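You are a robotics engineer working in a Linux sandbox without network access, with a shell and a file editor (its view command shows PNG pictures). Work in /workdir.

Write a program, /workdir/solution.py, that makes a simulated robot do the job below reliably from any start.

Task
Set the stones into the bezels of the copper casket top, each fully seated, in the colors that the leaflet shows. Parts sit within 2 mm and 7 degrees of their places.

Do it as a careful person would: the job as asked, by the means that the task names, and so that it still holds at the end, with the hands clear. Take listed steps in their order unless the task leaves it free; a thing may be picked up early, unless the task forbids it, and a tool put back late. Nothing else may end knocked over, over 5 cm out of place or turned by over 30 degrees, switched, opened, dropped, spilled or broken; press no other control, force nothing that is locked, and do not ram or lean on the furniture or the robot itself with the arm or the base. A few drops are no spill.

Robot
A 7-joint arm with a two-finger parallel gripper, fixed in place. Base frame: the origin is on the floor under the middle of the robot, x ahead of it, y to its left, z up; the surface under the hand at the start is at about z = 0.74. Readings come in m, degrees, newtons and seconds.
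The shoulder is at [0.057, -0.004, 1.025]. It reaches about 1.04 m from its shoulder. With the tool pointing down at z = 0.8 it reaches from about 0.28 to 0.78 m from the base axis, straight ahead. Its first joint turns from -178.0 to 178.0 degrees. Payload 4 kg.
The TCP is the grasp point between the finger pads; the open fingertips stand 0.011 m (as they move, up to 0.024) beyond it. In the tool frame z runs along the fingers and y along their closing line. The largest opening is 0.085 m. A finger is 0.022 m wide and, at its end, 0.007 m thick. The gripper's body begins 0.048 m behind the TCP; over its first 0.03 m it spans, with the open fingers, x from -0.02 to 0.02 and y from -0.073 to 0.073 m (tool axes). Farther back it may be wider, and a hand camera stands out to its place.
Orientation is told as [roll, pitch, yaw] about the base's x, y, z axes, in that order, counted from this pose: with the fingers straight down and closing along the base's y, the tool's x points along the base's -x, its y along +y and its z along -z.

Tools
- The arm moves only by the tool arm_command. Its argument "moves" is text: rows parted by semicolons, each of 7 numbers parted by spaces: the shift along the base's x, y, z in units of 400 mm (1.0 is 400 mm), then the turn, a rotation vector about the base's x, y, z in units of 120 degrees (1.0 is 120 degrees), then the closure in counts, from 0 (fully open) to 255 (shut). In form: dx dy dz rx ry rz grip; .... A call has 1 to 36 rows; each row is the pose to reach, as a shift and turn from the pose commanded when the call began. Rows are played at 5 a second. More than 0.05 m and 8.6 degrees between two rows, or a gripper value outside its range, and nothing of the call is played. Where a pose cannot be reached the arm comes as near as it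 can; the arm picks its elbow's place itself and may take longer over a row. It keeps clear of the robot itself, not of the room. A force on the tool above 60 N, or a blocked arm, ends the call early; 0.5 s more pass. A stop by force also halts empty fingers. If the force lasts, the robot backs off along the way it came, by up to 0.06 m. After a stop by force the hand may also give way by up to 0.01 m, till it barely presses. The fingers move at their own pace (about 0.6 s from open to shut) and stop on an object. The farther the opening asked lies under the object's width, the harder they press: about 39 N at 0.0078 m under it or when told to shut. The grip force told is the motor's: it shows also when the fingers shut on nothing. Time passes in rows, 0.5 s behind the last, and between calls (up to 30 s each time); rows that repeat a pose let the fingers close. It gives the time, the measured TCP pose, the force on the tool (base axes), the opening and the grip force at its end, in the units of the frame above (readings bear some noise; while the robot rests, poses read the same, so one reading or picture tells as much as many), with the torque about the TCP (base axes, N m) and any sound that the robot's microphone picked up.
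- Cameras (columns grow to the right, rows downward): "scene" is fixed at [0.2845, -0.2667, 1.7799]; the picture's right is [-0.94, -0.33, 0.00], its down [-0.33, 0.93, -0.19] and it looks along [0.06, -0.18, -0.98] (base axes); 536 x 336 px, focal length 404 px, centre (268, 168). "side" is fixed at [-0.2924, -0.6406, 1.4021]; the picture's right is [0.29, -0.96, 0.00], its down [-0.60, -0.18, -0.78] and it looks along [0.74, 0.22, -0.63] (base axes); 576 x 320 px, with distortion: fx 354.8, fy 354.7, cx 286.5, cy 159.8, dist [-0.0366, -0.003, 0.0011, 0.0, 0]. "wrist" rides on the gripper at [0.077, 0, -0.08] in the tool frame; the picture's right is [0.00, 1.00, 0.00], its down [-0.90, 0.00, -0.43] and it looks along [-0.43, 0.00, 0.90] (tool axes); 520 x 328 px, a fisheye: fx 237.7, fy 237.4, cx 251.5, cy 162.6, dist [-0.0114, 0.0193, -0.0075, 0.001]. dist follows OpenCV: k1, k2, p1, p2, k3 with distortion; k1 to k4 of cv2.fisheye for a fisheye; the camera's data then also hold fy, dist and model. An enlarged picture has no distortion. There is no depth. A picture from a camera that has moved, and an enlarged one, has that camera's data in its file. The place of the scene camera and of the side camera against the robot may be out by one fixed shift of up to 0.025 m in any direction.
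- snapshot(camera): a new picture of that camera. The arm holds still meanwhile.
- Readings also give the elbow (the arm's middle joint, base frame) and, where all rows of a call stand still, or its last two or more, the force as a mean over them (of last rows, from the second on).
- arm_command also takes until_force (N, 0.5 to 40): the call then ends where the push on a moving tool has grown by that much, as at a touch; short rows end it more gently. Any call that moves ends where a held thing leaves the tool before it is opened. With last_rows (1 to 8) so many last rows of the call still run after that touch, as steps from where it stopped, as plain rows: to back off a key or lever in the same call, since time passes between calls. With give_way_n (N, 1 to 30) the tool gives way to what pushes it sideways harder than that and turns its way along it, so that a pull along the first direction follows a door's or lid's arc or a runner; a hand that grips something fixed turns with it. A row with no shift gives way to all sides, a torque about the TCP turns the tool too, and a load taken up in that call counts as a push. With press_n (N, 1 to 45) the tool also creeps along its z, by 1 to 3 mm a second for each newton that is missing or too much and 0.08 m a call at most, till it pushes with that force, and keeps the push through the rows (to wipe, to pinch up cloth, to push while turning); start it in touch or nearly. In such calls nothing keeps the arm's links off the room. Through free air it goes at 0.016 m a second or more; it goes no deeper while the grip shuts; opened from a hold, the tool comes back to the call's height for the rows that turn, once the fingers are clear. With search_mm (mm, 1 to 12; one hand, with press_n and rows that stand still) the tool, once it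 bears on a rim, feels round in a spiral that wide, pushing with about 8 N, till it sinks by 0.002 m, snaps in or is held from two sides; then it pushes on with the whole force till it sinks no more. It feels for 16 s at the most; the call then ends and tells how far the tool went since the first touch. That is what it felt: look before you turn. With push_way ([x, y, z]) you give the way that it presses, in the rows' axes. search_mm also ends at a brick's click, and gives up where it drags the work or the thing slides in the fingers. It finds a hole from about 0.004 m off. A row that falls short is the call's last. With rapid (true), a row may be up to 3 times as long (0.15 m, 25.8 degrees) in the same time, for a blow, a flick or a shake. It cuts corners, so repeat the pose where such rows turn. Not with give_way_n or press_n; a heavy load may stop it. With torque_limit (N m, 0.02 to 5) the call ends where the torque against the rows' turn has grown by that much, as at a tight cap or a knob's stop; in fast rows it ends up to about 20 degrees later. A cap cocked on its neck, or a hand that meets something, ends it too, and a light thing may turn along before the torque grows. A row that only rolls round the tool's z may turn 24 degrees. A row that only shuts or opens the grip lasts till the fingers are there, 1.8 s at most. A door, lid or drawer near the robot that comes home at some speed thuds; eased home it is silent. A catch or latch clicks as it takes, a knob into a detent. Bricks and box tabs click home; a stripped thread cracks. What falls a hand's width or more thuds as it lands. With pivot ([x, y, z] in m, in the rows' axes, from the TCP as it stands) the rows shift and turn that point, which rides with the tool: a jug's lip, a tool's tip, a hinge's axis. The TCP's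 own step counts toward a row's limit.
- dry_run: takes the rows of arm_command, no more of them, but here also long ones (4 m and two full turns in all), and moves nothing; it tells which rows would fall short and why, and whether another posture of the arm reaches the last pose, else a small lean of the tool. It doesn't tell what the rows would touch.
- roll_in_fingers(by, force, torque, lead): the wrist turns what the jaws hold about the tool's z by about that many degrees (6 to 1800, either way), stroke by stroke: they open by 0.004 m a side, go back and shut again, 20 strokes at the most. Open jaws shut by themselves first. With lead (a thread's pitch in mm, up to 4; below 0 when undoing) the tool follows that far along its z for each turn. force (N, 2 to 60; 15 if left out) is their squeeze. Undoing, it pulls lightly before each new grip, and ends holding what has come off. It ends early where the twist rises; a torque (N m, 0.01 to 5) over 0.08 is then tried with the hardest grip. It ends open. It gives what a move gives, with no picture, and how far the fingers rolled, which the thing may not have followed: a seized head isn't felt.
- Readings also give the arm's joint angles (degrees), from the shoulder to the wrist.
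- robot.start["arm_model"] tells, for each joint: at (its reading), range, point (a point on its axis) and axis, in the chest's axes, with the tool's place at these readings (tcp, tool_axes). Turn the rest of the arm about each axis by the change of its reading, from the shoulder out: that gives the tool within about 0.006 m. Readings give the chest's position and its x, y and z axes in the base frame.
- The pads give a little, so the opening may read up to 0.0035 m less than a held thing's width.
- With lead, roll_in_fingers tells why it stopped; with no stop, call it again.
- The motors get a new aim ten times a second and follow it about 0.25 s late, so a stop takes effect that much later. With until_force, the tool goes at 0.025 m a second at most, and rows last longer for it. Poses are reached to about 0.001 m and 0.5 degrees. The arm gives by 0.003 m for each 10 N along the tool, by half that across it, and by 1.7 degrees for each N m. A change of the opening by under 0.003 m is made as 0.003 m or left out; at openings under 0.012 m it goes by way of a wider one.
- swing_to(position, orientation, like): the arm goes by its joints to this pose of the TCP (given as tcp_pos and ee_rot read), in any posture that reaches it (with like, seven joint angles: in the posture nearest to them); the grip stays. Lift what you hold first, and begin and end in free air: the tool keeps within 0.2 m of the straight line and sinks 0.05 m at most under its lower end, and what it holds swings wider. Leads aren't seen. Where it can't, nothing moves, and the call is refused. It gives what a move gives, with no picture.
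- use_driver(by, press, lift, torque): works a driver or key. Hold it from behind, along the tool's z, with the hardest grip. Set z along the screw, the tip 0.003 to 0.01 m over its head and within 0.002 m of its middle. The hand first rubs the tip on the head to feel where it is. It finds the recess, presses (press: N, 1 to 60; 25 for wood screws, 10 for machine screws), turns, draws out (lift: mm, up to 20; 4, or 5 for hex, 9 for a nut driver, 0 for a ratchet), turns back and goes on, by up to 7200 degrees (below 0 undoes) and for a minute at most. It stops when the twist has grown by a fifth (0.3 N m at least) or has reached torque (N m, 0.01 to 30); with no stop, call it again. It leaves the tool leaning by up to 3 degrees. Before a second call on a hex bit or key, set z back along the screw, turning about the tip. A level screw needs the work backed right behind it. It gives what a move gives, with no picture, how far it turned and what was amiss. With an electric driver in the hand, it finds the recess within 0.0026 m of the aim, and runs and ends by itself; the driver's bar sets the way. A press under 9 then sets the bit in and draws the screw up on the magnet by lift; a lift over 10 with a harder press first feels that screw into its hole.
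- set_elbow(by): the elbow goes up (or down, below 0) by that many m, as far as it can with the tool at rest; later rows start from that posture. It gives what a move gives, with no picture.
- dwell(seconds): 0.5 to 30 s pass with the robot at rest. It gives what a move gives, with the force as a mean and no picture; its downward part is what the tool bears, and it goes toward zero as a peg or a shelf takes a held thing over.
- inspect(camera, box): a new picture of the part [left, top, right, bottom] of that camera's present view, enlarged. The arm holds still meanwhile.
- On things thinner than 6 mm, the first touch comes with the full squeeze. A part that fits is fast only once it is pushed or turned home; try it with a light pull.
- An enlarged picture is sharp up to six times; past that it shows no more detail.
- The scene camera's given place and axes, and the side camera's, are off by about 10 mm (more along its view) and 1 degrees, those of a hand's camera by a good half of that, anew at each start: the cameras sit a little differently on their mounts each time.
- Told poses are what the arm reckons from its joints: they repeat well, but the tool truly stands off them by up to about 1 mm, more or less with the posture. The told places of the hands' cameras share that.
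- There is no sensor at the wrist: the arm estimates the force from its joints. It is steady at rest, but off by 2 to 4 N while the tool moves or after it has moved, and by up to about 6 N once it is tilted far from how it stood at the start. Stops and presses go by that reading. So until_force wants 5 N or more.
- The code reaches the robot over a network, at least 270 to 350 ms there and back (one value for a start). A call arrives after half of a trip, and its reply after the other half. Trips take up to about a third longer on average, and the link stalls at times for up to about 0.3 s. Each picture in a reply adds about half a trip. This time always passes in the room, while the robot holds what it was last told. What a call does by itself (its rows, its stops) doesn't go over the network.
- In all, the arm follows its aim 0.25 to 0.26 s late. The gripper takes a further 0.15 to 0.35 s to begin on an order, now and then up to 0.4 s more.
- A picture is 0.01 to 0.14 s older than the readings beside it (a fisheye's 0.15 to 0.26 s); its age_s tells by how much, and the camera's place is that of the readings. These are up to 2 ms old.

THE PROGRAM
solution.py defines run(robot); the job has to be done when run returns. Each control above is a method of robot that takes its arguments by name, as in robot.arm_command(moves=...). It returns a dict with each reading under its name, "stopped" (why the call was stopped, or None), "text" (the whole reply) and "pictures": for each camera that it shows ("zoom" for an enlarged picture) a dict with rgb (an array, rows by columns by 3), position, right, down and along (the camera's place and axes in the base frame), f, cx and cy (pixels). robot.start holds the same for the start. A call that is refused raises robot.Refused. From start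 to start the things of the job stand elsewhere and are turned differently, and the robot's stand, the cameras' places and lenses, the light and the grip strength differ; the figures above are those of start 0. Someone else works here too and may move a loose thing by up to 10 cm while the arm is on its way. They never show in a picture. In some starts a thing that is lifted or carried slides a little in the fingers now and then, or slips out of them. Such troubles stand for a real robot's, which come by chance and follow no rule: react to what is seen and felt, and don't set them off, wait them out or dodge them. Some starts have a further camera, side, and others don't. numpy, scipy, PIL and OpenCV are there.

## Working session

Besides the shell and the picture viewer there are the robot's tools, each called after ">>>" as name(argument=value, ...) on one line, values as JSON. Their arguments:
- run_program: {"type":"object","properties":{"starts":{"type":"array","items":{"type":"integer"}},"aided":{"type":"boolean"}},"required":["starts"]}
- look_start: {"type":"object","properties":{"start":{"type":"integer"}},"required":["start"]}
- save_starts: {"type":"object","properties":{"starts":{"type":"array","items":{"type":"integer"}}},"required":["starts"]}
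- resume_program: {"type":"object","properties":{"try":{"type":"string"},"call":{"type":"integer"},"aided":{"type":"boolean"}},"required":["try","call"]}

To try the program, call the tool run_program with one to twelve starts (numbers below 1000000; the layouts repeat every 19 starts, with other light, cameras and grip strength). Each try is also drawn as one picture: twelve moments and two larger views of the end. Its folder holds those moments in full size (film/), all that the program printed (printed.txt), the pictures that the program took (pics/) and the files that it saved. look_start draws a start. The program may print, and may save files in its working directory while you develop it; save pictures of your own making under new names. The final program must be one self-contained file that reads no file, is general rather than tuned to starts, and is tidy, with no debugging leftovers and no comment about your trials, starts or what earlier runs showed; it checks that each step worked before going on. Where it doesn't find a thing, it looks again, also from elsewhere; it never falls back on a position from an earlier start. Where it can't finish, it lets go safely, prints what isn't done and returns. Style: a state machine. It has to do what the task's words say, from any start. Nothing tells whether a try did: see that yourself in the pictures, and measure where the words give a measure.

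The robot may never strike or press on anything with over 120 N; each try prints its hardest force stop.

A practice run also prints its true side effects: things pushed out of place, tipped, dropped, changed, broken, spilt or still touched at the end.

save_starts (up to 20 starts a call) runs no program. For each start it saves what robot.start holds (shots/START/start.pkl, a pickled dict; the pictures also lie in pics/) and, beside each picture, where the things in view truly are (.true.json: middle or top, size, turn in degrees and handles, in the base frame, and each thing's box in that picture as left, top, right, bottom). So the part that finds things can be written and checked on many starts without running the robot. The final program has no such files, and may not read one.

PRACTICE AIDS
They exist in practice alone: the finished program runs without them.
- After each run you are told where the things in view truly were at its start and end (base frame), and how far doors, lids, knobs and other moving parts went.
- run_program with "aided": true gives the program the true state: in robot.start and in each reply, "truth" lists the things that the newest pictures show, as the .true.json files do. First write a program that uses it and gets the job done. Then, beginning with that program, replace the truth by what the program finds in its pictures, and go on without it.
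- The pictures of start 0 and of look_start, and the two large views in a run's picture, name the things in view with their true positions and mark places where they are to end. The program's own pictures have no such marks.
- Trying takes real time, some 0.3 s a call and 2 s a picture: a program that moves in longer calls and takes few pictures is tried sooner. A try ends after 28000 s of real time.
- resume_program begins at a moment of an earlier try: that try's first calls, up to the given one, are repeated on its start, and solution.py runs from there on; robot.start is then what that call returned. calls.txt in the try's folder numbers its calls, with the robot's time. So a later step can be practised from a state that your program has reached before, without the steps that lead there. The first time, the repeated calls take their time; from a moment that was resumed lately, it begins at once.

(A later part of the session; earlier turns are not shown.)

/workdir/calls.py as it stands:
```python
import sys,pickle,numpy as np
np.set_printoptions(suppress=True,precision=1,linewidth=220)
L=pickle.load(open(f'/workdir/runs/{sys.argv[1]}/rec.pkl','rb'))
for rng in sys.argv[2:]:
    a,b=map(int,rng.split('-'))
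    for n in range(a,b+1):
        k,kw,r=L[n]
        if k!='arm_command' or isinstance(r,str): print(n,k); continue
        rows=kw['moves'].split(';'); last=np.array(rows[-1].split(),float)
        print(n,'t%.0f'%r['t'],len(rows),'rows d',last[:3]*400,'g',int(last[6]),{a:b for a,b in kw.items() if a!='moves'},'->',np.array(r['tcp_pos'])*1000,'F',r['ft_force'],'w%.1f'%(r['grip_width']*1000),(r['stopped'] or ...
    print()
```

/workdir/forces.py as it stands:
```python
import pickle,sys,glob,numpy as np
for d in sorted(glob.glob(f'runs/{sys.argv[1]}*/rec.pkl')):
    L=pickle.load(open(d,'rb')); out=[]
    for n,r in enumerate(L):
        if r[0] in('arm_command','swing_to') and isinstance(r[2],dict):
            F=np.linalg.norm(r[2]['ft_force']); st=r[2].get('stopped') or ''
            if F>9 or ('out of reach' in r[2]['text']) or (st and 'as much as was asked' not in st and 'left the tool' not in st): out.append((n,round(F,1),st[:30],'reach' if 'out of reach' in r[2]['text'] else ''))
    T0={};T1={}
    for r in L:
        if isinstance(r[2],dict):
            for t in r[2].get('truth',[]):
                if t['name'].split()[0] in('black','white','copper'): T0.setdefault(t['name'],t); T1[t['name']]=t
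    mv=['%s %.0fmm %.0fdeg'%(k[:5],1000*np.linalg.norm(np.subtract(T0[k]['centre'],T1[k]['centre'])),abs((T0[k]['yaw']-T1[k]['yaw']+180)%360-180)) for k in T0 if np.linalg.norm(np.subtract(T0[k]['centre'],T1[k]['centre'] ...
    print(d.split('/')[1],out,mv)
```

>>> run_program(starts=[40,50,51,52,54,55,56,95,59,69,70,71], aided=true)

```text
start 40: the program ran to its end; ended at 572 s after 338 calls; force stops 0; side effects: none; picture: runs/019_start40/film.png
truly, at the start (base frame, m): copper casket top middle [0.343, -0.473, 0.753], turned -132.0 degrees; yellow round cabochon middle [0.601, -0.383, 0.757], turned -53.0 degrees; purple teardrop cabochon middle [0.613, -0.246, 0.757], turned 17.0 degrees; purple teardrop cabochon middle [0.24, -0.751, 0.757], turned 4.0 degrees; purple teardrop cabochon middle [0.429, -0.298, 0.757], turned 10.0 degrees; purple teardrop cabochon middle [0.12, -0.716, 0.757], turned 33.0 degrees; purple teardrop cabochon middle [0.093, -0.474, 0.748], turned 68.0 degrees; green leaf cabochon middle [0.047, -0.644, 0.749], turned 30.0 degrees; green leaf cabochon middle [0.41, -0.143, 0.748], turned 139.0 degrees; green leaf cabochon middle [0.512, -0.336, 0.757], turned 7.0 degrees; green leaf cabochon middle [0.21, -0.702, 0.757], turned -100.0 degrees; red square cabochon middle [0.56, -0.305, 0.757], turned 163.0 degrees; blue square cabochon middle [0.356, -0.241, 0.748], turned -26.0 degrees; red square cabochon middle [0.135, -0.773, 0.757], turned 72.0 degrees; blue square cabochon middle [0.571, -0.45, 0.757], turned 157.0 degrees; cabochon board middle [0.56, -0.316, 0.744], turned -136.0 degrees
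truly, at the end (base frame, m): copper casket top middle [0.344, -0.474, 0.753], turned -132.0 degrees; yellow round cabochon middle [0.344, -0.475, 0.769], turned -152.0 degrees; purple teardrop cabochon middle [0.383, -0.453, 0.769], turned 30.0 degrees; purple teardrop cabochon middle [0.336, -0.432, 0.769], turned 102.0 degrees; purple teardrop cabochon middle [0.377, -0.504, 0.769], turned -42.0 degrees; purple teardrop cabochon middle [0.327, -0.514, 0.769], turned -115.0 degrees; purple teardrop cabochon middle [0.301, -0.47, 0.769], turned 174.0 degrees; green leaf cabochon middle [0.264, -0.527, 0.769], turned -156.0 degrees; green leaf cabochon middle [0.425, -0.422, 0.769], turned -157.0 degrees; green leaf cabochon middle [0.299, -0.56, 0.769], turned -108.0 degrees; green leaf cabochon middle [0.389, -0.39, 0.769], turned -107.0 degrees; red square cabochon middle [0.362, -0.358, 0.769], turned -133.0 degrees; blue square cabochon middle [0.459, -0.446, 0.769], turned 48.0 degrees; red square cabochon middle [0.23, -0.503, 0.769], turned 137.0 degrees; blue square cabochon middle [0.327, -0.592, 0.769], turned 137.0 degrees; black square cabochon middle [0.177, -0.593, 0.757], turned -23.0 degrees

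start 50: the program ran to its end; ended at 736 s after 412 calls; force stops 0; side effects: none; picture: runs/019_start50/film.png
truly, at the start (base frame, m): copper casket top middle [0.354, -0.493, 0.753], turned -130.0 degrees; yellow round cabochon middle [0.535, -0.319, 0.757], turned 48.0 degrees; purple teardrop cabochon middle [0.663, -0.359, 0.757], turned -49.0 degrees; purple teardrop cabochon middle [0.271, -0.778, 0.757], turned -138.0 degrees; purple teardrop cabochon middle [0.413, -0.286, 0.748], turned 52.0 degrees; purple teardrop cabochon middle [0.173, -0.81, 0.757], turned -155.0 degrees; purple teardrop cabochon middle [0.09, -0.477, 0.748], turned 84.0 degrees; green leaf cabochon middle [0.102, -0.699, 0.757], turned -176.0 degrees; green leaf cabochon middle [0.473, -0.143, 0.748], turned -2.0 degrees; green leaf cabochon middle [0.552, -0.445, 0.757], turned 15.0 degrees; green leaf cabochon middle [0.208, -0.711, 0.757], turned 104.0 degrees; red square cabochon middle [0.724, -0.287, 0.749], turned -43.0 degrees; blue square cabochon middle [0.358, -0.232, 0.748], turned 44.0 degrees; red square cabochon middle [0.156, -0.728, 0.757], turned 68.0 degrees; blue square cabochon middle [0.664, -0.24, 0.749], turned 14.0 degrees; cabochon board middle [0.599, -0.344, 0.744], turned -135.0 degrees
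truly, at the end (base frame, m): copper casket top middle [0.354, -0.493, 0.753], turned -130.0 degrees; yellow round cabochon middle [0.355, -0.494, 0.769], turned -82.0 degrees; purple teardrop cabochon middle [0.393, -0.471, 0.769], turned 32.0 degrees; purple teardrop cabochon middle [0.339, -0.535, 0.769], turned -113.0 degrees; purple teardrop cabochon middle [0.389, -0.523, 0.769], turned -40.0 degrees; purple teardrop cabochon middle [0.311, -0.491, 0.769], turned 176.0 degrees; purple teardrop cabochon middle [0.345, -0.452, 0.769], turned 103.0 degrees; green leaf cabochon middle [0.277, -0.55, 0.769], turned 25.0 degrees; green leaf cabochon middle [0.434, -0.439, 0.769], turned 25.0 degrees; green leaf cabochon middle [0.313, -0.581, 0.769], turned -106.0 degrees; green leaf cabochon middle [0.397, -0.408, 0.769], turned 75.0 degrees; red square cabochon middle [0.369, -0.377, 0.769], turned -41.0 degrees; blue square cabochon middle [0.469, -0.463, 0.769], turned 48.0 degrees; red square cabochon middle [0.242, -0.526, 0.769], turned 139.0 degrees; blue square cabochon middle [0.342, -0.611, 0.769], turned -131.0 degrees; black square cabochon middle [0.213, -0.629, 0.757], turned -23.0 degrees

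start 51: the program ran to its end; ended at 898 s after 530 calls; force stops 0; side effects: none; picture: runs/019_start51/film.png
truly, at the start (base frame, m): copper casket top middle [0.425, -0.422, 0.753], turned -137.0 degrees; yellow round cabochon middle [0.555, -0.285, 0.757], turned 124.0 degrees; purple teardrop cabochon middle [0.744, -0.255, 0.757], turned -106.0 degrees; purple teardrop cabochon middle [0.235, -0.774, 0.749], turned 156.0 degrees; purple teardrop cabochon middle [0.498, -0.101, 0.748], turned -173.0 degrees; purple teardrop cabochon middle [0.287, -0.717, 0.757], turned -56.0 degrees; purple teardrop cabochon middle [0.13, -0.418, 0.748], turned 141.0 degrees; green leaf cabochon middle [0.102, -0.448, 0.748], turned 149.0 degrees; green leaf cabochon middle [0.416, -0.142, 0.748], turned 66.0 degrees; green leaf cabochon middle [0.692, -0.279, 0.757], turned 46.0 degrees; green leaf cabochon middle [0.315, -0.554, 0.757], turned -40.0 degrees; red square cabochon middle [0.663, -0.251, 0.757], turned -29.0 degrees; blue square cabochon middle [0.516, -0.044, 0.748], turned -146.0 degrees; red square cabochon middle [0.133, -0.68, 0.749], turned 29.0 degrees; blue square cabochon middle [0.602, -0.397, 0.748], turned 53.0 degrees; cabochon board middle [0.649, -0.25, 0.744], turned -135.0 degrees
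truly, at the end (base frame, m): copper casket top middle [0.425, -0.422, 0.753], turned -137.0 degrees; yellow round cabochon middle [0.426, -0.423, 0.769], turned 130.0 degrees; purple teardrop cabochon middle [0.383, -0.414, 0.769], turned 169.0 degrees; purple teardrop cabochon middle [0.404, -0.461, 0.769], turned -120.0 degrees; purple teardrop cabochon middle [0.466, -0.404, 0.769], turned 25.0 degrees; purple teardrop cabochon middle [0.456, -0.455, 0.769], turned -47.0 degrees; purple teardrop cabochon middle [0.421, -0.379, 0.769], turned 97.0 degrees; green leaf cabochon middle [0.51, -0.378, 0.769], turned -162.0 degrees; green leaf cabochon middle [0.341, -0.468, 0.769], turned -162.0 degrees; green leaf cabochon middle [0.478, -0.343, 0.769], turned -112.0 degrees; green leaf cabochon middle [0.374, -0.504, 0.769], turned -114.0 degrees; red square cabochon middle [0.454, -0.308, 0.769], turned -47.0 degrees; blue square cabochon middle [0.398, -0.537, 0.769], turned 131.0 degrees; red square cabochon middle [0.309, -0.44, 0.769], turned -47.0 degrees; blue square cabochon middle [0.543, -0.405, 0.769], turned -138.0 degrees; black square cabochon middle [0.251, -0.52, 0.757], turned -25.0 degrees

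start 52: the program ran to its end; ended at 671 s after 401 calls; force stops 0; side effects: none; picture: runs/019_start52/film.png
truly, at the start (base frame, m): copper casket top middle [0.442, -0.352, 0.753], turned -136.0 degrees; yellow round cabochon middle [0.655, -0.271, 0.757], turned 30.0 degrees; purple teardrop cabochon middle [0.691, -0.193, 0.757], turned 33.0 degrees; purple teardrop cabochon middle [0.313, -0.558, 0.757], turned -38.0 degrees; purple teardrop cabochon middle [0.495, -0.161, 0.748], turned -143.0 degrees; purple teardrop cabochon middle [0.296, -0.739, 0.755], turned 114.0 degrees; purple teardrop cabochon middle [0.166, -0.545, 0.755], turned -29.0 degrees; green leaf cabochon middle [0.237, -0.442, 0.748], turned 131.0 degrees; green leaf cabochon middle [0.484, -0.092, 0.748], turned -165.0 degrees; green leaf cabochon middle [0.727, -0.291, 0.757], turned 180.0 degrees; green leaf cabochon middle [0.327, -0.653, 0.757], turned -46.0 degrees; red square cabochon middle [0.771, -0.141, 0.749], turned -48.0 degrees; blue square cabochon middle [0.51, -0.027, 0.748], turned 125.0 degrees; red square cabochon middle [0.173, -0.648, 0.749], turned 41.0 degrees; blue square cabochon middle [0.75, -0.242, 0.757], turned 37.0 degrees; black square cabochon middle [0.283, -0.487, 0.757], turned -23.0 degrees
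truly, at the end (base frame, m): copper casket top middle [0.442, -0.352, 0.753], turned -136.0 degrees; yellow round cabochon middle [0.443, -0.353, 0.769], turned -44.0 degrees; purple teardrop cabochon middle [0.482, -0.334, 0.769], turned 26.0 degrees; purple teardrop cabochon middle [0.474, -0.384, 0.769], turned -45.0 degrees; purple teardrop cabochon middle [0.4, -0.345, 0.769], turned 171.0 degrees; purple teardrop cabochon middle [0.423, -0.392, 0.769], turned -118.0 degrees; purple teardrop cabochon middle [0.437, -0.309, 0.769], turned 99.0 degrees; green leaf cabochon middle [0.526, -0.305, 0.769], turned -160.0 degrees; green leaf cabochon middle [0.493, -0.271, 0.769], turned 70.0 degrees; green leaf cabochon middle [0.36, -0.4, 0.769], turned -160.0 degrees; green leaf cabochon middle [0.393, -0.435, 0.769], turned -110.0 degrees; red square cabochon middle [0.467, -0.237, 0.769], turned 134.0 degrees; blue square cabochon middle [0.419, -0.468, 0.769], turned 44.0 degrees; red square cabochon middle [0.327, -0.374, 0.769], turned -46.0 degrees; blue square cabochon middle [0.559, -0.332, 0.769], turned 44.0 degrees; black square cabochon middle [0.283, -0.487, 0.757], turned -23.0 degrees

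start 54: the program ran to its end; ended at 673 s after 383 calls; force stops 0; side effects: none; picture: runs/019_start54/film.png
truly, at the start (base frame, m): copper casket top middle [0.376, -0.392, 0.753], turned 132.0 degrees; yellow round cabochon middle [0.754, -0.213, 0.757], turned -70.0 degrees; purple teardrop cabochon middle [0.747, -0.333, 0.749], turned -109.0 degrees; purple teardrop cabochon middle [0.293, -0.681, 0.757], turned -34.0 degrees; purple teardrop cabochon middle [0.42, -0.135, 0.748], turned 153.0 degrees; purple teardrop cabochon middle [0.191, -0.63, 0.757], turned 4.0 degrees; purple teardrop cabochon middle [0.079, -0.506, 0.748], turned 163.0 degrees; green leaf cabochon middle [0.152, -0.472, 0.748], turned 1.0 degrees; green leaf cabochon middle [0.631, -0.108, 0.757], turned 50.0 degrees; green leaf cabochon middle [0.68, -0.273, 0.757], turned 88.0 degrees; green leaf cabochon middle [0.276, -0.723, 0.757], turned -53.0 degrees; red square cabochon middle [0.568, -0.329, 0.749], turned -144.0 degrees; blue square cabochon middle [0.447, -0.173, 0.748], turned -83.0 degrees; red square cabochon middle [0.299, -0.547, 0.757], turned -100.0 degrees; blue square cabochon middle [0.66, -0.183, 0.757], turned -149.0 degrees; cabochon board middle [0.639, -0.23, 0.744], turned -136.0 degrees
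truly, at the end (base frame, m): copper casket top middle [0.376, -0.392, 0.753], turned 132.0 degrees; yellow round cabochon middle [0.375, -0.393, 0.769], turned -88.0 degrees; purple teardrop cabochon middle [0.342, -0.423, 0.769], turned -138.0 degrees; purple teardrop cabochon middle [0.419, -0.389, 0.769], turned 6.0 degrees; purple teardrop cabochon middle [0.336, -0.371, 0.769], turned 150.0 degrees; purple teardrop cabochon middle [0.384, -0.35, 0.769], turned 78.0 degrees; purple teardrop cabochon middle [0.393, -0.433, 0.769], turned -66.0 degrees; green leaf cabochon middle [0.419, -0.478, 0.769], turned 108.0 degrees; green leaf cabochon middle [0.295, -0.34, 0.769], turned -22.0 degrees; green leaf cabochon middle [0.33, -0.308, 0.769], turned 108.0 degrees; green leaf cabochon middle [0.454, -0.446, 0.769], turned -22.0 degrees; red square cabochon middle [0.49, -0.422, 0.769], turned -47.0 degrees; blue square cabochon middle [0.26, -0.365, 0.769], turned -138.0 degrees; red square cabochon middle [0.359, -0.276, 0.769], turned 42.0 degrees; blue square cabochon middle [0.391, -0.51, 0.769], turned 42.0 degrees; black square cabochon middle [0.248, -0.523, 0.757], turned -23.0 degrees

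start 55: the program ran to its end; ended at 866 s after 519 calls; force stops 0; side effects: none; picture: runs/019_start55/film.png
truly, at the start (base frame, m): copper casket top middle [0.402, -0.367, 0.753], turned -135.0 degrees; yellow round cabochon middle [0.714, -0.28, 0.757], turned -130.0 degrees; purple teardrop cabochon middle [0.554, -0.253, 0.757], turned 144.0 degrees; purple teardrop cabochon middle [0.204, -0.68, 0.757], turned 21.0 degrees; purple teardrop cabochon middle [0.576, -0.17, 0.757], turned -51.0 degrees; purple teardrop cabochon middle [0.245, -0.648, 0.757], turned 12.0 degrees; purple teardrop cabochon middle [0.18, -0.45, 0.748], turned -174.0 degrees; green leaf cabochon middle [0.1, -0.478, 0.748], turned -33.0 degrees; green leaf cabochon middle [0.54, -0.122, 0.748], turned -135.0 degrees; green leaf cabochon middle [0.696, -0.168, 0.757], turned -141.0 degrees; green leaf cabochon middle [0.383, -0.579, 0.749], turned 147.0 degrees; red square cabochon middle [0.669, -0.306, 0.757], turned -6.0 degrees; blue square cabochon middle [0.451, -0.083, 0.748], turned -7.0 degrees; red square cabochon middle [0.313, -0.658, 0.757], turned 117.0 degrees; blue square cabochon middle [0.716, -0.219, 0.757], turned 104.0 degrees; black square cabochon middle [0.248, -0.523, 0.757], turned -23.0 degrees
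truly, at the end (base frame, m): copper casket top middle [0.403, -0.367, 0.753], turned -135.0 degrees; yellow round cabochon middle [0.403, -0.368, 0.769], turned -170.0 degrees; purple teardrop cabochon middle [0.36, -0.361, 0.769], turned 171.0 degrees; purple teardrop cabochon middle [0.443, -0.349, 0.769], turned 26.0 degrees; purple teardrop cabochon middle [0.383, -0.407, 0.769], turned -118.0 degrees; purple teardrop cabochon middle [0.397, -0.325, 0.769], turned 98.0 degrees; purple teardrop cabochon middle [0.435, -0.399, 0.769], turned -45.0 degrees; green leaf cabochon middle [0.453, -0.286, 0.769], turned -110.0 degrees; green leaf cabochon middle [0.354, -0.451, 0.769], turned 70.0 degrees; green leaf cabochon middle [0.487, -0.32, 0.769], turned -160.0 degrees; green leaf cabochon middle [0.321, -0.416, 0.769], turned 19.0 degrees; red square cabochon middle [0.287, -0.39, 0.769], turned 44.0 degrees; blue square cabochon middle [0.52, -0.346, 0.769], turned 44.0 degrees; red square cabochon middle [0.427, -0.252, 0.769], turned 134.0 degrees; blue square cabochon middle [0.38, -0.484, 0.769], turned 134.0 degrees; black square cabochon middle [0.248, -0.523, 0.757], turned -23.0 degrees

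start 56: the program ran to its end; ended at 697 s after 384 calls; force stops 0; side effects: none; picture: runs/019_start56/film.png
truly, at the start (base frame, m): copper casket top middle [0.597, -0.076, 0.753], turned -93.0 degrees; yellow round cabochon middle [0.711, 0.11, 0.757], turned 98.0 degrees; purple teardrop cabochon middle [0.607, 0.271, 0.757], turned 85.0 degrees; purple teardrop cabochon middle [0.57, -0.383, 0.757], turned -57.0 degrees; purple teardrop cabochon middle [0.429, 0.23, 0.748], turned -150.0 degrees; purple teardrop cabochon middle [0.739, -0.402, 0.749], turned 66.0 degrees; purple teardrop cabochon middle [0.563, -0.498, 0.748], turned 19.0 degrees; green leaf cabochon middle [0.39, -0.288, 0.748], turned -45.0 degrees; green leaf cabochon middle [0.515, 0.17, 0.757], turned 101.0 degrees; green leaf cabochon middle [0.624, 0.214, 0.757], turned 8.0 degrees; green leaf cabochon middle [0.668, -0.351, 0.757], turned 39.0 degrees; red square cabochon middle [0.684, 0.164, 0.757], turned 99.0 degrees; blue square cabochon middle [0.471, 0.291, 0.748], turned 170.0 degrees; red square cabochon middle [0.605, -0.325, 0.757], turned -175.0 degrees; blue square cabochon middle [0.565, 0.219, 0.757], turned -69.0 degrees; black square cabochon middle [0.545, -0.294, 0.757], turned 22.0 degrees
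truly, at the end (base frame, m): copper casket top middle [0.597, -0.076, 0.753], turned -93.0 degrees; yellow round cabochon middle [0.598, -0.077, 0.769], turned 123.0 degrees; purple teardrop cabochon middle [0.61, -0.119, 0.769], turned -75.0 degrees; purple teardrop cabochon middle [0.642, -0.079, 0.769], turned -3.0 degrees; purple teardrop cabochon middle [0.561, -0.1, 0.769], turned -146.0 degrees; purple teardrop cabochon middle [0.564, -0.049, 0.769], turned 142.0 degrees; purple teardrop cabochon middle [0.614, -0.035, 0.769], turned 69.0 degrees; green leaf cabochon middle [0.57, -0.168, 0.769], turned 63.0 degrees; green leaf cabochon middle [0.618, -0.17, 0.769], turned -67.0 degrees; green leaf cabochon middle [0.579, 0.018, 0.769], turned -68.0 degrees; green leaf cabochon middle [0.627, 0.015, 0.769], turned 63.0 degrees; red square cabochon middle [0.528, -0.171, 0.769], turned 87.0 degrees; blue square cabochon middle [0.66, -0.178, 0.769], turned 86.0 degrees; red square cabochon middle [0.537, 0.024, 0.769], turned -94.0 degrees; blue square cabochon middle [0.669, 0.018, 0.769], turned -93.0 degrees; black square cabochon middle [0.544, -0.294, 0.757], turned 22.0 degrees

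start 95: the program ran to its end; ended at 687 s after 399 calls; force stops 0; side effects: none; picture: runs/019_start95/film.png
truly, at the start (base frame, m): copper casket top middle [0.391, -0.376, 0.753], turned -129.0 degrees; yellow round cabochon middle [0.61, -0.411, 0.748], turned 165.0 degrees; purple teardrop cabochon middle [0.734, -0.194, 0.757], turned 122.0 degrees; purple teardrop cabochon middle [0.336, -0.671, 0.757], turned 161.0 degrees; purple teardrop cabochon middle [0.433, -0.136, 0.748], turned 119.0 degrees; purple teardrop cabochon middle [0.24, -0.766, 0.754], turned -176.0 degrees; purple teardrop cabochon middle [0.122, -0.648, 0.755], turned -137.0 degrees; green leaf cabochon middle [0.17, -0.585, 0.757], turned 51.0 degrees; green leaf cabochon middle [0.568, -0.19, 0.757], turned 5.0 degrees; green leaf cabochon middle [0.68, -0.299, 0.757], turned -81.0 degrees; green leaf cabochon middle [0.175, -0.684, 0.757], turned -37.0 degrees; red square cabochon middle [0.633, -0.244, 0.757], turned 120.0 degrees; blue square cabochon middle [0.504, -0.054, 0.748], turned -153.0 degrees; red square cabochon middle [0.342, -0.567, 0.757], turned 66.0 degrees; blue square cabochon middle [0.699, -0.251, 0.757], turned -6.0 degrees; cabochon board middle [0.637, -0.241, 0.744], turned -134.0 degrees
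truly, at the end (base frame, m): copper casket top middle [0.391, -0.376, 0.753], turned -129.0 degrees; yellow round cabochon middle [0.393, -0.377, 0.769], turned -179.0 degrees; purple teardrop cabochon middle [0.43, -0.353, 0.769], turned 33.0 degrees; purple teardrop cabochon middle [0.349, -0.374, 0.769], turned 178.0 degrees; purple teardrop cabochon middle [0.381, -0.334, 0.769], turned 105.0 degrees; purple teardrop cabochon middle [0.377, -0.418, 0.769], turned -111.0 degrees; purple teardrop cabochon middle [0.427, -0.405, 0.769], turned -38.0 degrees; green leaf cabochon middle [0.352, -0.465, 0.769], turned 76.0 degrees; green leaf cabochon middle [0.432, -0.29, 0.769], turned -103.0 degrees; green leaf cabochon middle [0.316, -0.434, 0.769], turned 27.0 degrees; green leaf cabochon middle [0.47, -0.32, 0.769], turned 27.0 degrees; red square cabochon middle [0.28, -0.411, 0.769], turned 50.0 degrees; blue square cabochon middle [0.506, -0.342, 0.769], turned 140.0 degrees; red square cabochon middle [0.403, -0.259, 0.769], turned 50.0 degrees; blue square cabochon middle [0.382, -0.495, 0.769], turned -40.0 degrees; black square cabochon middle [0.248, -0.523, 0.757], turned -23.0 degrees

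start 59: the program ran to its end; ended at 792 s after 440 calls; force stops 0; side effects: none; picture: runs/019_start59/film.png
truly, at the start (base frame, m): copper casket top middle [0.343, -0.473, 0.753], turned -132.0 degrees; yellow round cabochon middle [0.601, -0.383, 0.757], turned -53.0 degrees; purple teardrop cabochon middle [0.613, -0.246, 0.757], turned 17.0 degrees; purple teardrop cabochon middle [0.24, -0.751, 0.757], turned 4.0 degrees; purple teardrop cabochon middle [0.429, -0.298, 0.757], turned 10.0 degrees; purple teardrop cabochon middle [0.12, -0.716, 0.757], turned 33.0 degrees; purple teardrop cabochon middle [0.093, -0.474, 0.748], turned 68.0 degrees; green leaf cabochon middle [0.047, -0.644, 0.749], turned 30.0 degrees; green leaf cabochon middle [0.41, -0.143, 0.748], turned 139.0 degrees; green leaf cabochon middle [0.512, -0.336, 0.757], turned 7.0 degrees; green leaf cabochon middle [0.21, -0.702, 0.757], turned -100.0 degrees; red square cabochon middle [0.56, -0.305, 0.757], turned 163.0 degrees; blue square cabochon middle [0.356, -0.241, 0.748], turned -26.0 degrees; red square cabochon middle [0.135, -0.773, 0.757], turned 72.0 degrees; blue square cabochon middle [0.571, -0.45, 0.757], turned 157.0 degrees; black square cabochon middle [0.177, -0.593, 0.757], turned -23.0 degrees
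truly, at the end (base frame, m): copper casket top middle [0.344, -0.474, 0.753], turned -132.0 degrees; yellow round cabochon middle [0.345, -0.474, 0.769], turned -49.0 degrees; purple teardrop cabochon middle [0.336, -0.431, 0.769], turned 102.0 degrees; purple teardrop cabochon middle [0.383, -0.453, 0.769], turned 30.0 degrees; purple teardrop cabochon middle [0.377, -0.504, 0.769], turned -42.0 degrees; purple teardrop cabochon middle [0.327, -0.514, 0.769], turned -114.0 degrees; purple teardrop cabochon middle [0.301, -0.47, 0.769], turned 173.0 degrees; green leaf cabochon middle [0.264, -0.527, 0.769], turned -157.0 degrees; green leaf cabochon middle [0.425, -0.422, 0.769], turned -157.0 degrees; green leaf cabochon middle [0.299, -0.56, 0.769], turned -108.0 degrees; green leaf cabochon middle [0.39, -0.389, 0.769], turned -106.0 degrees; red square cabochon middle [0.362, -0.358, 0.769], turned -133.0 degrees; blue square cabochon middle [0.46, -0.447, 0.769], turned 47.0 degrees; red square cabochon middle [0.23, -0.502, 0.769], turned 137.0 degrees; blue square cabochon middle [0.327, -0.591, 0.769], turned -133.0 degrees; black square cabochon middle [0.177, -0.593, 0.757], turned -23.0 degrees

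start 69: the program ran to its end; ended at 941 s after 552 calls; force stops 0; side effects: none; picture: runs/019_start69/film.png
truly, at the start (base frame, m): copper casket top middle [0.354, -0.493, 0.753], turned -130.0 degrees; yellow round cabochon middle [0.535, -0.319, 0.757], turned 48.0 degrees; purple teardrop cabochon middle [0.663, -0.359, 0.757], turned -49.0 degrees; purple teardrop cabochon middle [0.271, -0.778, 0.757], turned -138.0 degrees; purple teardrop cabochon middle [0.413, -0.286, 0.748], turned 52.0 degrees; purple teardrop cabochon middle [0.173, -0.81, 0.757], turned -155.0 degrees; purple teardrop cabochon middle [0.09, -0.477, 0.748], turned 84.0 degrees; green leaf cabochon middle [0.102, -0.699, 0.757], turned -176.0 degrees; green leaf cabochon middle [0.473, -0.143, 0.748], turned -2.0 degrees; green leaf cabochon middle [0.552, -0.445, 0.757], turned 15.0 degrees; green leaf cabochon middle [0.208, -0.711, 0.757], turned 104.0 degrees; red square cabochon middle [0.724, -0.287, 0.749], turned -43.0 degrees; blue square cabochon middle [0.358, -0.232, 0.748], turned 44.0 degrees; red square cabochon middle [0.156, -0.728, 0.757], turned 68.0 degrees; blue square cabochon middle [0.664, -0.24, 0.749], turned 14.0 degrees; black square cabochon middle [0.213, -0.629, 0.757], turned -23.0 degrees
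truly, at the end (base frame, m): copper casket top middle [0.354, -0.493, 0.753], turned -130.0 degrees; yellow round cabochon middle [0.355, -0.494, 0.769], turned 10.0 degrees; purple teardrop cabochon middle [0.345, -0.452, 0.769], turned 104.0 degrees; purple teardrop cabochon middle [0.338, -0.535, 0.769], turned -111.0 degrees; purple teardrop cabochon middle [0.389, -0.523, 0.769], turned -40.0 degrees; purple teardrop cabochon middle [0.393, -0.472, 0.769], turned 31.0 degrees; purple teardrop cabochon middle [0.311, -0.491, 0.769], turned 176.0 degrees; green leaf cabochon middle [0.277, -0.55, 0.769], turned 25.0 degrees; green leaf cabochon middle [0.434, -0.439, 0.769], turned 24.0 degrees; green leaf cabochon middle [0.313, -0.58, 0.769], turned -105.0 degrees; green leaf cabochon middle [0.398, -0.408, 0.769], turned 74.0 degrees; red square cabochon middle [0.368, -0.377, 0.769], turned -40.0 degrees; blue square cabochon middle [0.469, -0.463, 0.769], turned 50.0 degrees; red square cabochon middle [0.241, -0.526, 0.769], turned 139.0 degrees; blue square cabochon middle [0.664, -0.24, 0.749], turned 14.0 degrees; black square cabochon middle [0.213, -0.629, 0.757], turned -23.0 degrees
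Not done: no blue stone is seated in a square bezel.

start 70: the program ran to its end; ended at 780 s after 452 calls; force stops 0; side effects: none; picture: runs/019_start70/film.png
truly, at the start (base frame, m): copper casket top middle [0.425, -0.422, 0.753], turned -137.0 degrees; yellow round cabochon middle [0.555, -0.285, 0.757], turned 124.0 degrees; purple teardrop cabochon middle [0.744, -0.255, 0.757], turned -106.0 degrees; purple teardrop cabochon middle [0.235, -0.774, 0.749], turned 156.0 degrees; purple teardrop cabochon middle [0.498, -0.101, 0.748], turned -173.0 degrees; purple teardrop cabochon middle [0.287, -0.717, 0.757], turned -56.0 degrees; purple teardrop cabochon middle [0.13, -0.418, 0.748], turned 141.0 degrees; green leaf cabochon middle [0.102, -0.448, 0.748], turned 149.0 degrees; green leaf cabochon middle [0.416, -0.142, 0.748], turned 66.0 degrees; green leaf cabochon middle [0.692, -0.279, 0.757], turned 46.0 degrees; green leaf cabochon middle [0.315, -0.554, 0.757], turned -40.0 degrees; red square cabochon middle [0.663, -0.251, 0.757], turned -29.0 degrees; blue square cabochon middle [0.516, -0.044, 0.748], turned -146.0 degrees; red square cabochon middle [0.133, -0.68, 0.749], turned 29.0 degrees; blue square cabochon middle [0.602, -0.397, 0.748], turned 53.0 degrees; black square cabochon middle [0.251, -0.52, 0.757], turned -25.0 degrees
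truly, at the end (base frame, m): copper casket top middle [0.425, -0.422, 0.753], turned -137.0 degrees; yellow round cabochon middle [0.426, -0.423, 0.769], turned 134.0 degrees; purple teardrop cabochon middle [0.404, -0.461, 0.769], turned -120.0 degrees; purple teardrop cabochon middle [0.466, -0.405, 0.769], turned 25.0 degrees; purple teardrop cabochon middle [0.383, -0.414, 0.769], turned 168.0 degrees; purple teardrop cabochon middle [0.456, -0.455, 0.769], turned -47.0 degrees; purple teardrop cabochon middle [0.421, -0.379, 0.769], turned 97.0 degrees; green leaf cabochon middle [0.341, -0.468, 0.769], turned -162.0 degrees; green leaf cabochon middle [0.511, -0.378, 0.769], turned -162.0 degrees; green leaf cabochon middle [0.478, -0.342, 0.769], turned -112.0 degrees; green leaf cabochon middle [0.374, -0.503, 0.769], turned -112.0 degrees; red square cabochon middle [0.454, -0.308, 0.769], turned -49.0 degrees; blue square cabochon middle [0.398, -0.538, 0.769], turned -138.0 degrees; red square cabochon middle [0.309, -0.44, 0.769], turned -138.0 degrees; blue square cabochon middle [0.543, -0.405, 0.769], turned -138.0 degrees; black square cabochon middle [0.251, -0.52, 0.757], turned -25.0 degrees

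start 71: the program ran to its end; ended at 896 s after 535 calls; force stops 0; side effects: none; picture: runs/019_start71/film.png
truly, at the start (base frame, m): copper casket top middle [0.442, -0.352, 0.753], turned -136.0 degrees; yellow round cabochon middle [0.655, -0.271, 0.757], turned 30.0 degrees; purple teardrop cabochon middle [0.691, -0.193, 0.757], turned 33.0 degrees; purple teardrop cabochon middle [0.313, -0.558, 0.757], turned -38.0 degrees; purple teardrop cabochon middle [0.495, -0.161, 0.748], turned -143.0 degrees; purple teardrop cabochon middle [0.296, -0.739, 0.755], turned 114.0 degrees; purple teardrop cabochon middle [0.166, -0.545, 0.755], turned -29.0 degrees; green leaf cabochon middle [0.237, -0.442, 0.748], turned 131.0 degrees; green leaf cabochon middle [0.484, -0.092, 0.748], turned -165.0 degrees; green leaf cabochon middle [0.727, -0.291, 0.757], turned 180.0 degrees; green leaf cabochon middle [0.327, -0.653, 0.757], turned -46.0 degrees; red square cabochon middle [0.771, -0.141, 0.749], turned -48.0 degrees; blue square cabochon middle [0.51, -0.027, 0.748], turned 125.0 degrees; red square cabochon middle [0.173, -0.648, 0.749], turned 41.0 degrees; blue square cabochon middle [0.75, -0.242, 0.757], turned 37.0 degrees; black square cabochon middle [0.283, -0.487, 0.757], turned -23.0 degrees
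truly, at the end (base frame, m): copper casket top middle [0.442, -0.352, 0.753], turned -136.0 degrees; yellow round cabochon middle [0.443, -0.353, 0.769], turned 24.0 degrees; purple teardrop cabochon middle [0.482, -0.333, 0.769], turned 26.0 degrees; purple teardrop cabochon middle [0.474, -0.384, 0.769], turned -45.0 degrees; purple teardrop cabochon middle [0.4, -0.345, 0.769], turned 171.0 degrees; purple teardrop cabochon middle [0.437, -0.309, 0.769], turned 99.0 degrees; purple teardrop cabochon middle [0.423, -0.391, 0.769], turned -118.0 degrees; green leaf cabochon middle [0.393, -0.435, 0.769], turned 70.0 degrees; green leaf cabochon middle [0.527, -0.305, 0.769], turned -160.0 degrees; green leaf cabochon middle [0.36, -0.4, 0.769], turned -160.0 degrees; green leaf cabochon middle [0.493, -0.271, 0.769], turned -110.0 degrees; red square cabochon middle [0.327, -0.374, 0.769], turned -137.0 degrees; blue square cabochon middle [0.419, -0.468, 0.769], turned 43.0 degrees; red square cabochon middle [0.467, -0.237, 0.769], turned -136.0 degrees; blue square cabochon middle [0.559, -0.332, 0.769], turned 44.0 degrees; black square cabochon middle [0.283, -0.487, 0.757], turned -23.0 degrees
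```

```bash
cd /workdir; python3 an.py 019_start69 | cut -c1-220; python3 forces.py 019
```

```text
== 019_start69
70 119 plan>approach c15.5 w34 firm 1 pick -22,-0/27 -> PUT -23,0/1 tilt 0 drop 1.1 
71 124 approach>survey 
73 139 survey>choose --bbggggpppprr boards 2 spots 155 
95 164 aim>put_down d[0.6 5. 0.2] yaw -114 tilt 1] dheld [0. 0. 0.] [0. 0. 0.] casket [ 355.1 -494.2] -130.2 out4.38 adj1.13 adj0.68
161 275 plan>approach c15.4 w34 firm 1 pick -37,0/17 -> PUT -38,0/1 tilt 0 drop 1.1 
206 353 aim>insert d[ 0.4 1.2 -0.1] yaw -104 tilt 1] dheld [1.1 0.1 0.1] [-0. 0. 0.7] casket [ 355. -493.9] -130.4 out1.19 adj3.27 adj2.49
225 386 aim>insert d[-0.2 0.8 0.5] yaw 75 tilt 0] dheld [0.1 0.5 0. ] [ 0. -0. -0.1] casket [ 355. -494.3] -130.2 out0.53 adj3.63 adj2.05
265 466 release>choose filled True T[gre d[-0.7 0.3 0.8] yaw 25 tilt 0] se0.87
276 484 approach>grasp tilt 0 yaw 67.9 [ 156.1 -727.4 757.5] T[red d[0.1 0.6 0.5] yaw 68 tilt 0] adj2.35
306 550 look>plan tilt 116 yaw 29.4 [ 662.4 -241.6 754. ] T[blu d[-1.6 -1.6 5. ] yaw 14 tilt 90] 10 fits, best lead ('1.73', '0.23') blue
318 550 plan>approach c19.2 w17 firm 1 pick -0,26/43 -> PUT -0,-50/-16 tilt 40 drop 5.5 
319 557 approach>choose adj4.67
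321 570 look>plan tilt 135 yaw -129.7 [ 723.3 -286.4 749.5] T[red d[-0.7 0.6 0.5] yaw -43 tilt 134] 4 fits, best lead ('1.33', '0.94') red
328 570 plan>approach c22.8 w18 firm 1 pick -15,2/72 -> PUT -60,0/-2 tilt 90 drop 2.3 
343 604 look>plan tilt 91 yaw 75.4 [ 676.2 -137.6 748.7] T[red d[-0.8 1.4 -0.3] yaw -105 tilt 90] 1 fits, best lead ('0.95', '0.89') red
348 604 plan>approach c15.7 w18 firm 1 pick 8,-3/-2 -> PUT -60,0/5 tilt 23 drop 1.0 
384 669 choose>look blue [ 661. -241. 749.] r0.65 setbacks 1 
384 689 look>plan tilt 116 yaw 30.1 [ 662.4 -241.3 753.9] T[blu d[-1.6 -1.3 4.9] yaw 14 tilt 90] 10 fits, best lead ('1.87', '0.19') blue
396 689 plan>approach c19.2 w17 firm 1 pick -0,26/44 -> PUT -0,-50/-16 tilt 40 drop 5.5 
397 695 approach>choose adj4.67
399 695 choose>look blue [ 661. -241. 749.] r0.65 setbacks 2 
399 714 look>plan tilt 116 yaw 29.9 [ 662.3 -241.5 753.7] T[blu d[-1.7 -1.5 4.7] yaw 14 tilt 90] 10 fits, best lead ('1.93', '0.26') blue
411 714 plan>approach c19.3 w17 firm 1 pick -7,26/45 -> PUT -7,-50/12 tilt 40 drop 5.9 
413 720 approach>choose adj5.13
415 720 choose>look blue [ 661. -241. 749.] r0.65 setbacks 3 
415 738 look>plan tilt 115 yaw 29.6 [ 662.1 -241.4 753.2] T[blu d[-1.9 -1.4 4.2] yaw 14 tilt 90] 10 fits, best lead ('1.75', '0.22') blue
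427 738 plan>approach c19.2 w17 firm 1 pick -8,25/45 -> PUT -7,-50/12 tilt 40 drop 5.9 
429 744 approach>choose adj4.64
431 744 choose>look blue [ 661. -241. 749.] r0.65 setbacks 4 
431 764 look>plan tilt 115 yaw 29.5 [ 662.4 -241.4 753.9] T[blu d[-1.6 -1.4 4.9] yaw 14 tilt 90] 10 fits, best lead ('1.71', '0.22') blue
443 764 plan>approach c19.8 w17 firm 1 pick 7,25/42 -> PUT 8,-50/-42 tilt 40 drop 6.3 
446 770 approach>choose adj4.11
448 791 survey>choose --b boards 2 spots 212 
462 853 survey>choose --b boards 2 spots 287 
503 917 survey>choose --b boards 2 spots 289 
543 937 inspect>None s n 20 max [0.9, 0.93, 3.24]
cpu 46
se max 0.87 adj max 3.63 left -0.6..0.7
019_start40 [(138, np.float64(9.1), '', '')] []
019_start50 [(132, np.float64(10.2), '', ''), (170, np.float64(9.2), '', '')] []
019_start51 [(205, np.float64(9.5), '', ''), (284, np.float64(9.1), '', ''), (301, np.float64(9.7), '', '')] []
019_start52 [] []
019_start54 [] []
019_start55 [(140, np.float64(9.8), '', ''), (306, np.float64(17.4), '', ''), (465, np.float64(9.5), '', '')] []
019_start56 [(62, np.float64(11.4), '', ''), (160, np.float64(11.1), '', ''), (233, np.float64(10.4), '', ''), (268, np.float64(10.8), '', ''), (336, np.float64(9.7), '', ''), (374, np.float64(11.3), '', '')] []
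019_start59 [(85, np.float64(9.5), '', ''), (262, np.float64(10.6), '', ''), (277, np.float64(15.8), '', ''), (407, np.float64(9.3), '', '')] []
019_start69 [(62, np.float64(10.7), '', ''), (244, np.float64(9.6), '', ''), (285, np.float64(9.7), '', ''), (302, np.float64(9.7), '', '')] []
019_start70 [(79, np.float64(9.5), '', '')] []
019_start71 [(50, np.float64(10.9), '', '')] []
019_start95 [(176, np.float64(9.5), '', ''), (348, np.float64(10.1), '', '')] []
```

```bash
cd /workdir; cat t20.py; cat t14.py | head -40; cat tl.py; cat replay.py
```

```text
exec(open('tl.py').read())
ims=[]
for spec in sys.argv[1:]:
    run,ns=spec.split(':'); ns=list(map(int,ns.split(',')))
    for c,j,v in cases(run):
        if c['n'] not in ns: continue
        a,sc,sh=j.arm,j.scene,j.shape; ex=a.pose@j.held if a.holding else j.stone_pose; X=ex.point(sh.middle) if c['kind']!='look' else j.stone.centre
        s=silhouette(v,j.stone.colour,X,0.015,sc.look_alikes(j.stone))
        k=2; im=cv2.resize(bright(v),None,fx=k,fy=k)
        if c['kind']!='look': draw(im,v,ex.place(sh.vertices),(0,255,255),k)
        if s: planes(im,v,s,k,(255,0,0))
        if s and c['kind']!='look': e=s.excess(ex.place(sh.vertices))*1000; print(run,c['n'],c['kind'],'excess %.1f..%.1f'%(e.min(),e.max()))
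        ims.append(crop(im,v,X,k,440,440))
save(ims,4)
exec(open('tl.py').read())
ims=[]
for spec in sys.argv[1:]:
    run,ns=spec.split(':'); ns=list(map(int,ns.split(',')))
    for c,j,v in cases(run,'aim'):
        if c['n'] not in ns: continue
        a,sc,sh=j.arm,j.scene,j.shape; ex=a.pose@j.held; s=silhouette(v,j.stone.colour,ex.point(sh.middle),0.015,sc.look_alikes(j.stone))
        k=2; im=cv2.resize(bright(v),None,fx=k,fy=k); draw(im,v,ex.place(sh.vertices),(0,255,255),k); planes(im,v,s,k,(255,0,0))
        for q in a.solids()[::3]: draw(im,v,q,(255,255,0),k)
        sc.track(v,j.carried()); b=sc.bezels[c['bezel']]; draw(im,v,sc.casket.place(b.rim[0]),(255,0,255),k)
        T=near_truth(c,ex.p); print(run,c['n'],'expected-truth in tool',(a.pose.R.T@(ex.point(sh.middle)-T['centre'])*1000).round(1),'yaw %.1f'%heading(ex.R[:,0]),T['yaw'],T['tilt'])
        ims.append(crop(im,v,ex.p*0.8+0.2*sc.seat(b).p+UP*0.006,k,440,560))
save(ims,4)
import pickle,glob,json,sys,time,os
src=''.join(open(f).read() for f in sorted(glob.glob('/workdir/src/p[0-9]_*.py')))
open('/tmp/sol.py','w').write(src); exec(compile(src,'/tmp/sol.py','exec'))
np.set_printoptions(suppress=True,precision=3,linewidth=200)
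class Fake:
    def __init__(s,start): s.start=start
def load(d):
    L=pickle.load(open(f'/workdir/runs/{d}/rec.pkl','rb')); return L
def truths(L):
    seen={}
    for r in L:
        if isinstance(r[2],dict):
            for t in r[2].get('truth',[]): seen[tuple(t['centre'])]=t
    return list(seen.values())
def save(ims,cols,out='/workdir/v/a.png',scale=1):
    h=max(i.shape[0] for i in ims); w=max(i.shape[1] for i in ims); rows=-(-len(ims)//cols)
    M=np.zeros((rows*h,cols*w,3),np.uint8)
    for k,i in enumerate(ims):
        if i.ndim==2: i=np.dstack([i]*3)
        M[k//cols*h:k//cols*h+i.shape[0],k%cols*w:k%cols*w+i.shape[1]]=i
    if scale!=1: M=cv2.resize(M,None,fx=scale,fy=scale,interpolation=cv2.INTER_AREA)
    cv2.imwrite(out,M[...,::-1])
MOUNT={0:([1.67,-.23,12.53],[.07,.42,-.04]),4:([2.87,-4.19,-6.63],[-.06,-.14,-.06]),13:([-.82,4.76,6.73],[.06,.19,-.08]),16:([-.21,4.85,-2.91],[.22,.02,0])}
SH={'yellow':ROUND,'purple':TEARDROP,'green':LEAF,'red':SQUARE,'blue':SQUARE}
def cases(run,*kinds):
    start,C=pickle.load(open(f'/workdir/cases/{run}.pkl','rb'))
    cast=View(C[0]['pic']).table_cast() if not os.environ.get('NOCAST') else np.zeros(2)
    for c in C:
        if kinds and c['kind'] not in kinds: continue
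        j=Job(Fake(start)); a,sc=j.arm,j.scene; a.reading=c['reading']; a.mount=Pose(*c['mount']); sc.casket=c['casket'] and Pose(*c['casket'])
        for b,(col,f) in zip(sc.bezels,c['bez']): b.colour,b.filled=col,f
        sc.boards,sc.leaflet=c['boards'],c['leaflet']; sc.things=[Thing(*t) for t in c['things']]; sc.spots,sc.spot_room=c['spots']; sc.top=c.get('top',np.float32([[-2e3,-2e3],[2e3,-2e3],[2e3,2e3],[-2e3,2e3]]))
        j.stone=sc.things[c['stone']] if c['stone'] is not None else Thing(c['colour'],np.zeros(3),None,0); j.shape=SH.get(c['colour'])
        j.held=c['held'] and Pose(*c['held']); a.holding=j.held is not None; j.stone_pose=c['stone_pose'] and Pose(*c['stone_pose'])
        a.cast=cast; v=View(c['pic'],a.mount,cast); v.hand=v.cover(a.solids(),2)
        yield c,j,v
def bright(v): return np.uint8(255*(v.rgb/255.)**0.6)
def draw(im,v,pts,col=(0,255,0),k=1):
    h=hull_of(v.project(pts)); cv2.polylines(im,[np.int32(((h+.5)*k-.5)*16)],True,col,1,cv2.LINE_AA,4)
def near_truth(c,X):
    T=[t for t in c['truth'] if 'cabochon' in t['name'] and 'board' not in t['name']]
    return min(T,key=lambda t:np.linalg.norm(t['centre']-X)) if T else None
def contour(im,v,col,k=2):
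    cs,_=cv2.findContours(np.uint8(cv2.resize(v.score(COLOURS[col]),None,fx=k,fy=k)>0),cv2.RETR_EXTERNAL,cv2.CHAIN_APPROX_NONE); cv2.drawContours(im,cs,-1,(255,0,255),1)
def crop(im,v,X,k,w,h):
    x,y=(v.project(X)*k).astype(int); im=np.pad(im,((h,h),(w,w),(0,0))); return im[y+h-h//2:y+h+h//2,x+w-w//2:x+w+w//2]
def planes(im,v,s,k=2,col=(255,0,255)):
    """draws the tangent lines' polygon corners"""
    n=s.normals@v.pose.R; a=n[:,:2]/np.linalg.norm(n[:,:2],axis=1,keepdims=True); e=-n[:,2]/np.linalg.norm(n[:,:2],axis=1)
    for i in range(len(n)):
        j=(i+1)%len(n); h=(i-1)%len(n); pts=[]
        for m in (h,j):
            if angle_between(a[i],a[m])<7: pts.append(np.linalg.solve(a[[i,m]],e[[i,m]])*v.f+v.centre)
        if len(pts)==2: cv2.polylines(im,[np.int32(((np.array(pts)+.5)*k-.5)*16)],False,col,1,cv2.LINE_AA,4)
"""python3 replay.py RUN : replays a recorded run with its own solution.py, dumps cases to cases/RUN.pkl"""
import sys,pickle,copy,os
run_dir=sys.argv[1]
src=open(f'/workdir/runs/{run_dir}/solution.py').read().split('import pickle as _pickle')[0]
exec(compile(src,'sol','exec'))
L=pickle.load(open(f'/workdir/runs/{run_dir}/rec.pkl','rb'))
class End(BaseException): pass
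class R:
    class Refused(Exception): pass
    def __init__(s): s.start=L[0][2]; s.n=0; s.truth=s.start.get('truth',[]); s.pic=None
    def __getattr__(s,name):
        def f(**k):
            s.n+=1
            if s.n>=len(L): raise End
            assert L[s.n][0]==name,(s.n,name,L[s.n][0])
            r=L[s.n][2]
            if isinstance(r,str): raise s.Refused(r)
            s.truth=r.get('truth',s.truth)
            if name=='inspect': s.pic=r['pictures']['zoom']
            return r
        return f
robot=R(); job=Job(robot); C=[]
P=lambda q: None if q is None else (q.R.copy(),q.p.copy())
def state():
    sc=job.scene
    return dict(n=robot.n,reading={k:v for k,v in job.arm.reading.items() if k not in('pictures','truth')},mount=P(job.arm.mount),casket=P(sc.casket),bez=[(b.colour,b.filled) for b in sc.bezels],boards=copy.deepcopy(sc.boards),leaflet=sc.leaflet,
      things=[(t.colour,t.centre,t.outline,t.doubt) for t in sc.things],stone=next((k for k,t in enumerate(sc.things) if t is job.stone),None),colour=job.stone and job.stone.colour,held=P(job.held) if job.arm.holding else None,stone_pose=P(job.stone_pose),
      bezel=sc.bezels.index(job.intent.bezel) if job.intent and job.intent.bezel else None,truth=robot.truth,top=getattr(sc,'top',None),spots=(sc.spots,sc.spot_room))
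pic0=Arm.picture
def picture(self,t,h):
    v=pic0(self,t,h); C.append(dict(state(),kind=sys._getframe(1).f_code.co_name,pic=robot.pic)); return v
Arm.picture=picture
Job.park=lambda s:None
try: job.run()
except End: pass
os.makedirs('/workdir/cases',exist_ok=True)
pickle.dump((L[0][2],C),open(f'/workdir/cases/{run_dir}.pkl','wb')); print(len(C),'cases')
```

```bash
cd /workdir; python3 calls.py 019_start69 306-321 | cut -c1-200
```

```text
306 t534 8 rows d [122.3 242.1  21.3] g 75 {} -> [ 590.7 -220.5  846.8] F [-1.1, 0.3, -0.5] w60.0 
307 inspect
308 t538 13 rows d [ 86.6   2.1 -28.1] g 75 {} -> [ 677.1 -217.8  818.5] F [-1.4, 1.6, 1.0] w60.0  J [-25.8, 65.2, -35.8, 48.5, 44.6, 79.4, 64.5]
309 inspect
310 dry_run
311 t542 9 rows d [-28.    2.4   0.2] g 75 {} -> [ 649.4 -215.4  819.2] F [0.2, 1.4, -1.2] w60.0 
312 inspect
313 dry_run
314 t547 18 rows d [ 24.5 -31.1   3.7] g 75 {} -> [ 674.5 -246.8  822.9] F [0.5, 1.8, -0.7] w60.0  J [-32.4, 64.0, -31.9, 47.4, 29.5, 75.0, 16.3]
315 inspect
316 t550 9 rows d [-11.6  -8.6   0. ] g 75 {} -> [ 662.4 -255.1  822.6] F [0.6, 0.6, -0.8] w60.0 
317 inspect
318 dry_run
319 t557 14 rows d [ -5.3  39.  -16.2] g 180 {} -> [ 656.8 -216.3  806.2] F [0.1, 1.2, 0.0] w25.2  J [-19.6, 51.5, -18.1, 82.3, 53.9, 46.4, -6.5]
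320 inspect
321 t560 7 rows d [ -5.6 -88.   41.3] g 75 {} -> [ 651.1 -304.3  846.9] F [0.4, 1.9, -1.1] w60.0 
```

```bash
cd /workdir; python3 replay.py 019_start69 && python3 t20.py 019_start69:307,309,312,315,317,320,322,324
```

```text
185 cases
019_start69 320 approach excess -6.3..6.8
```

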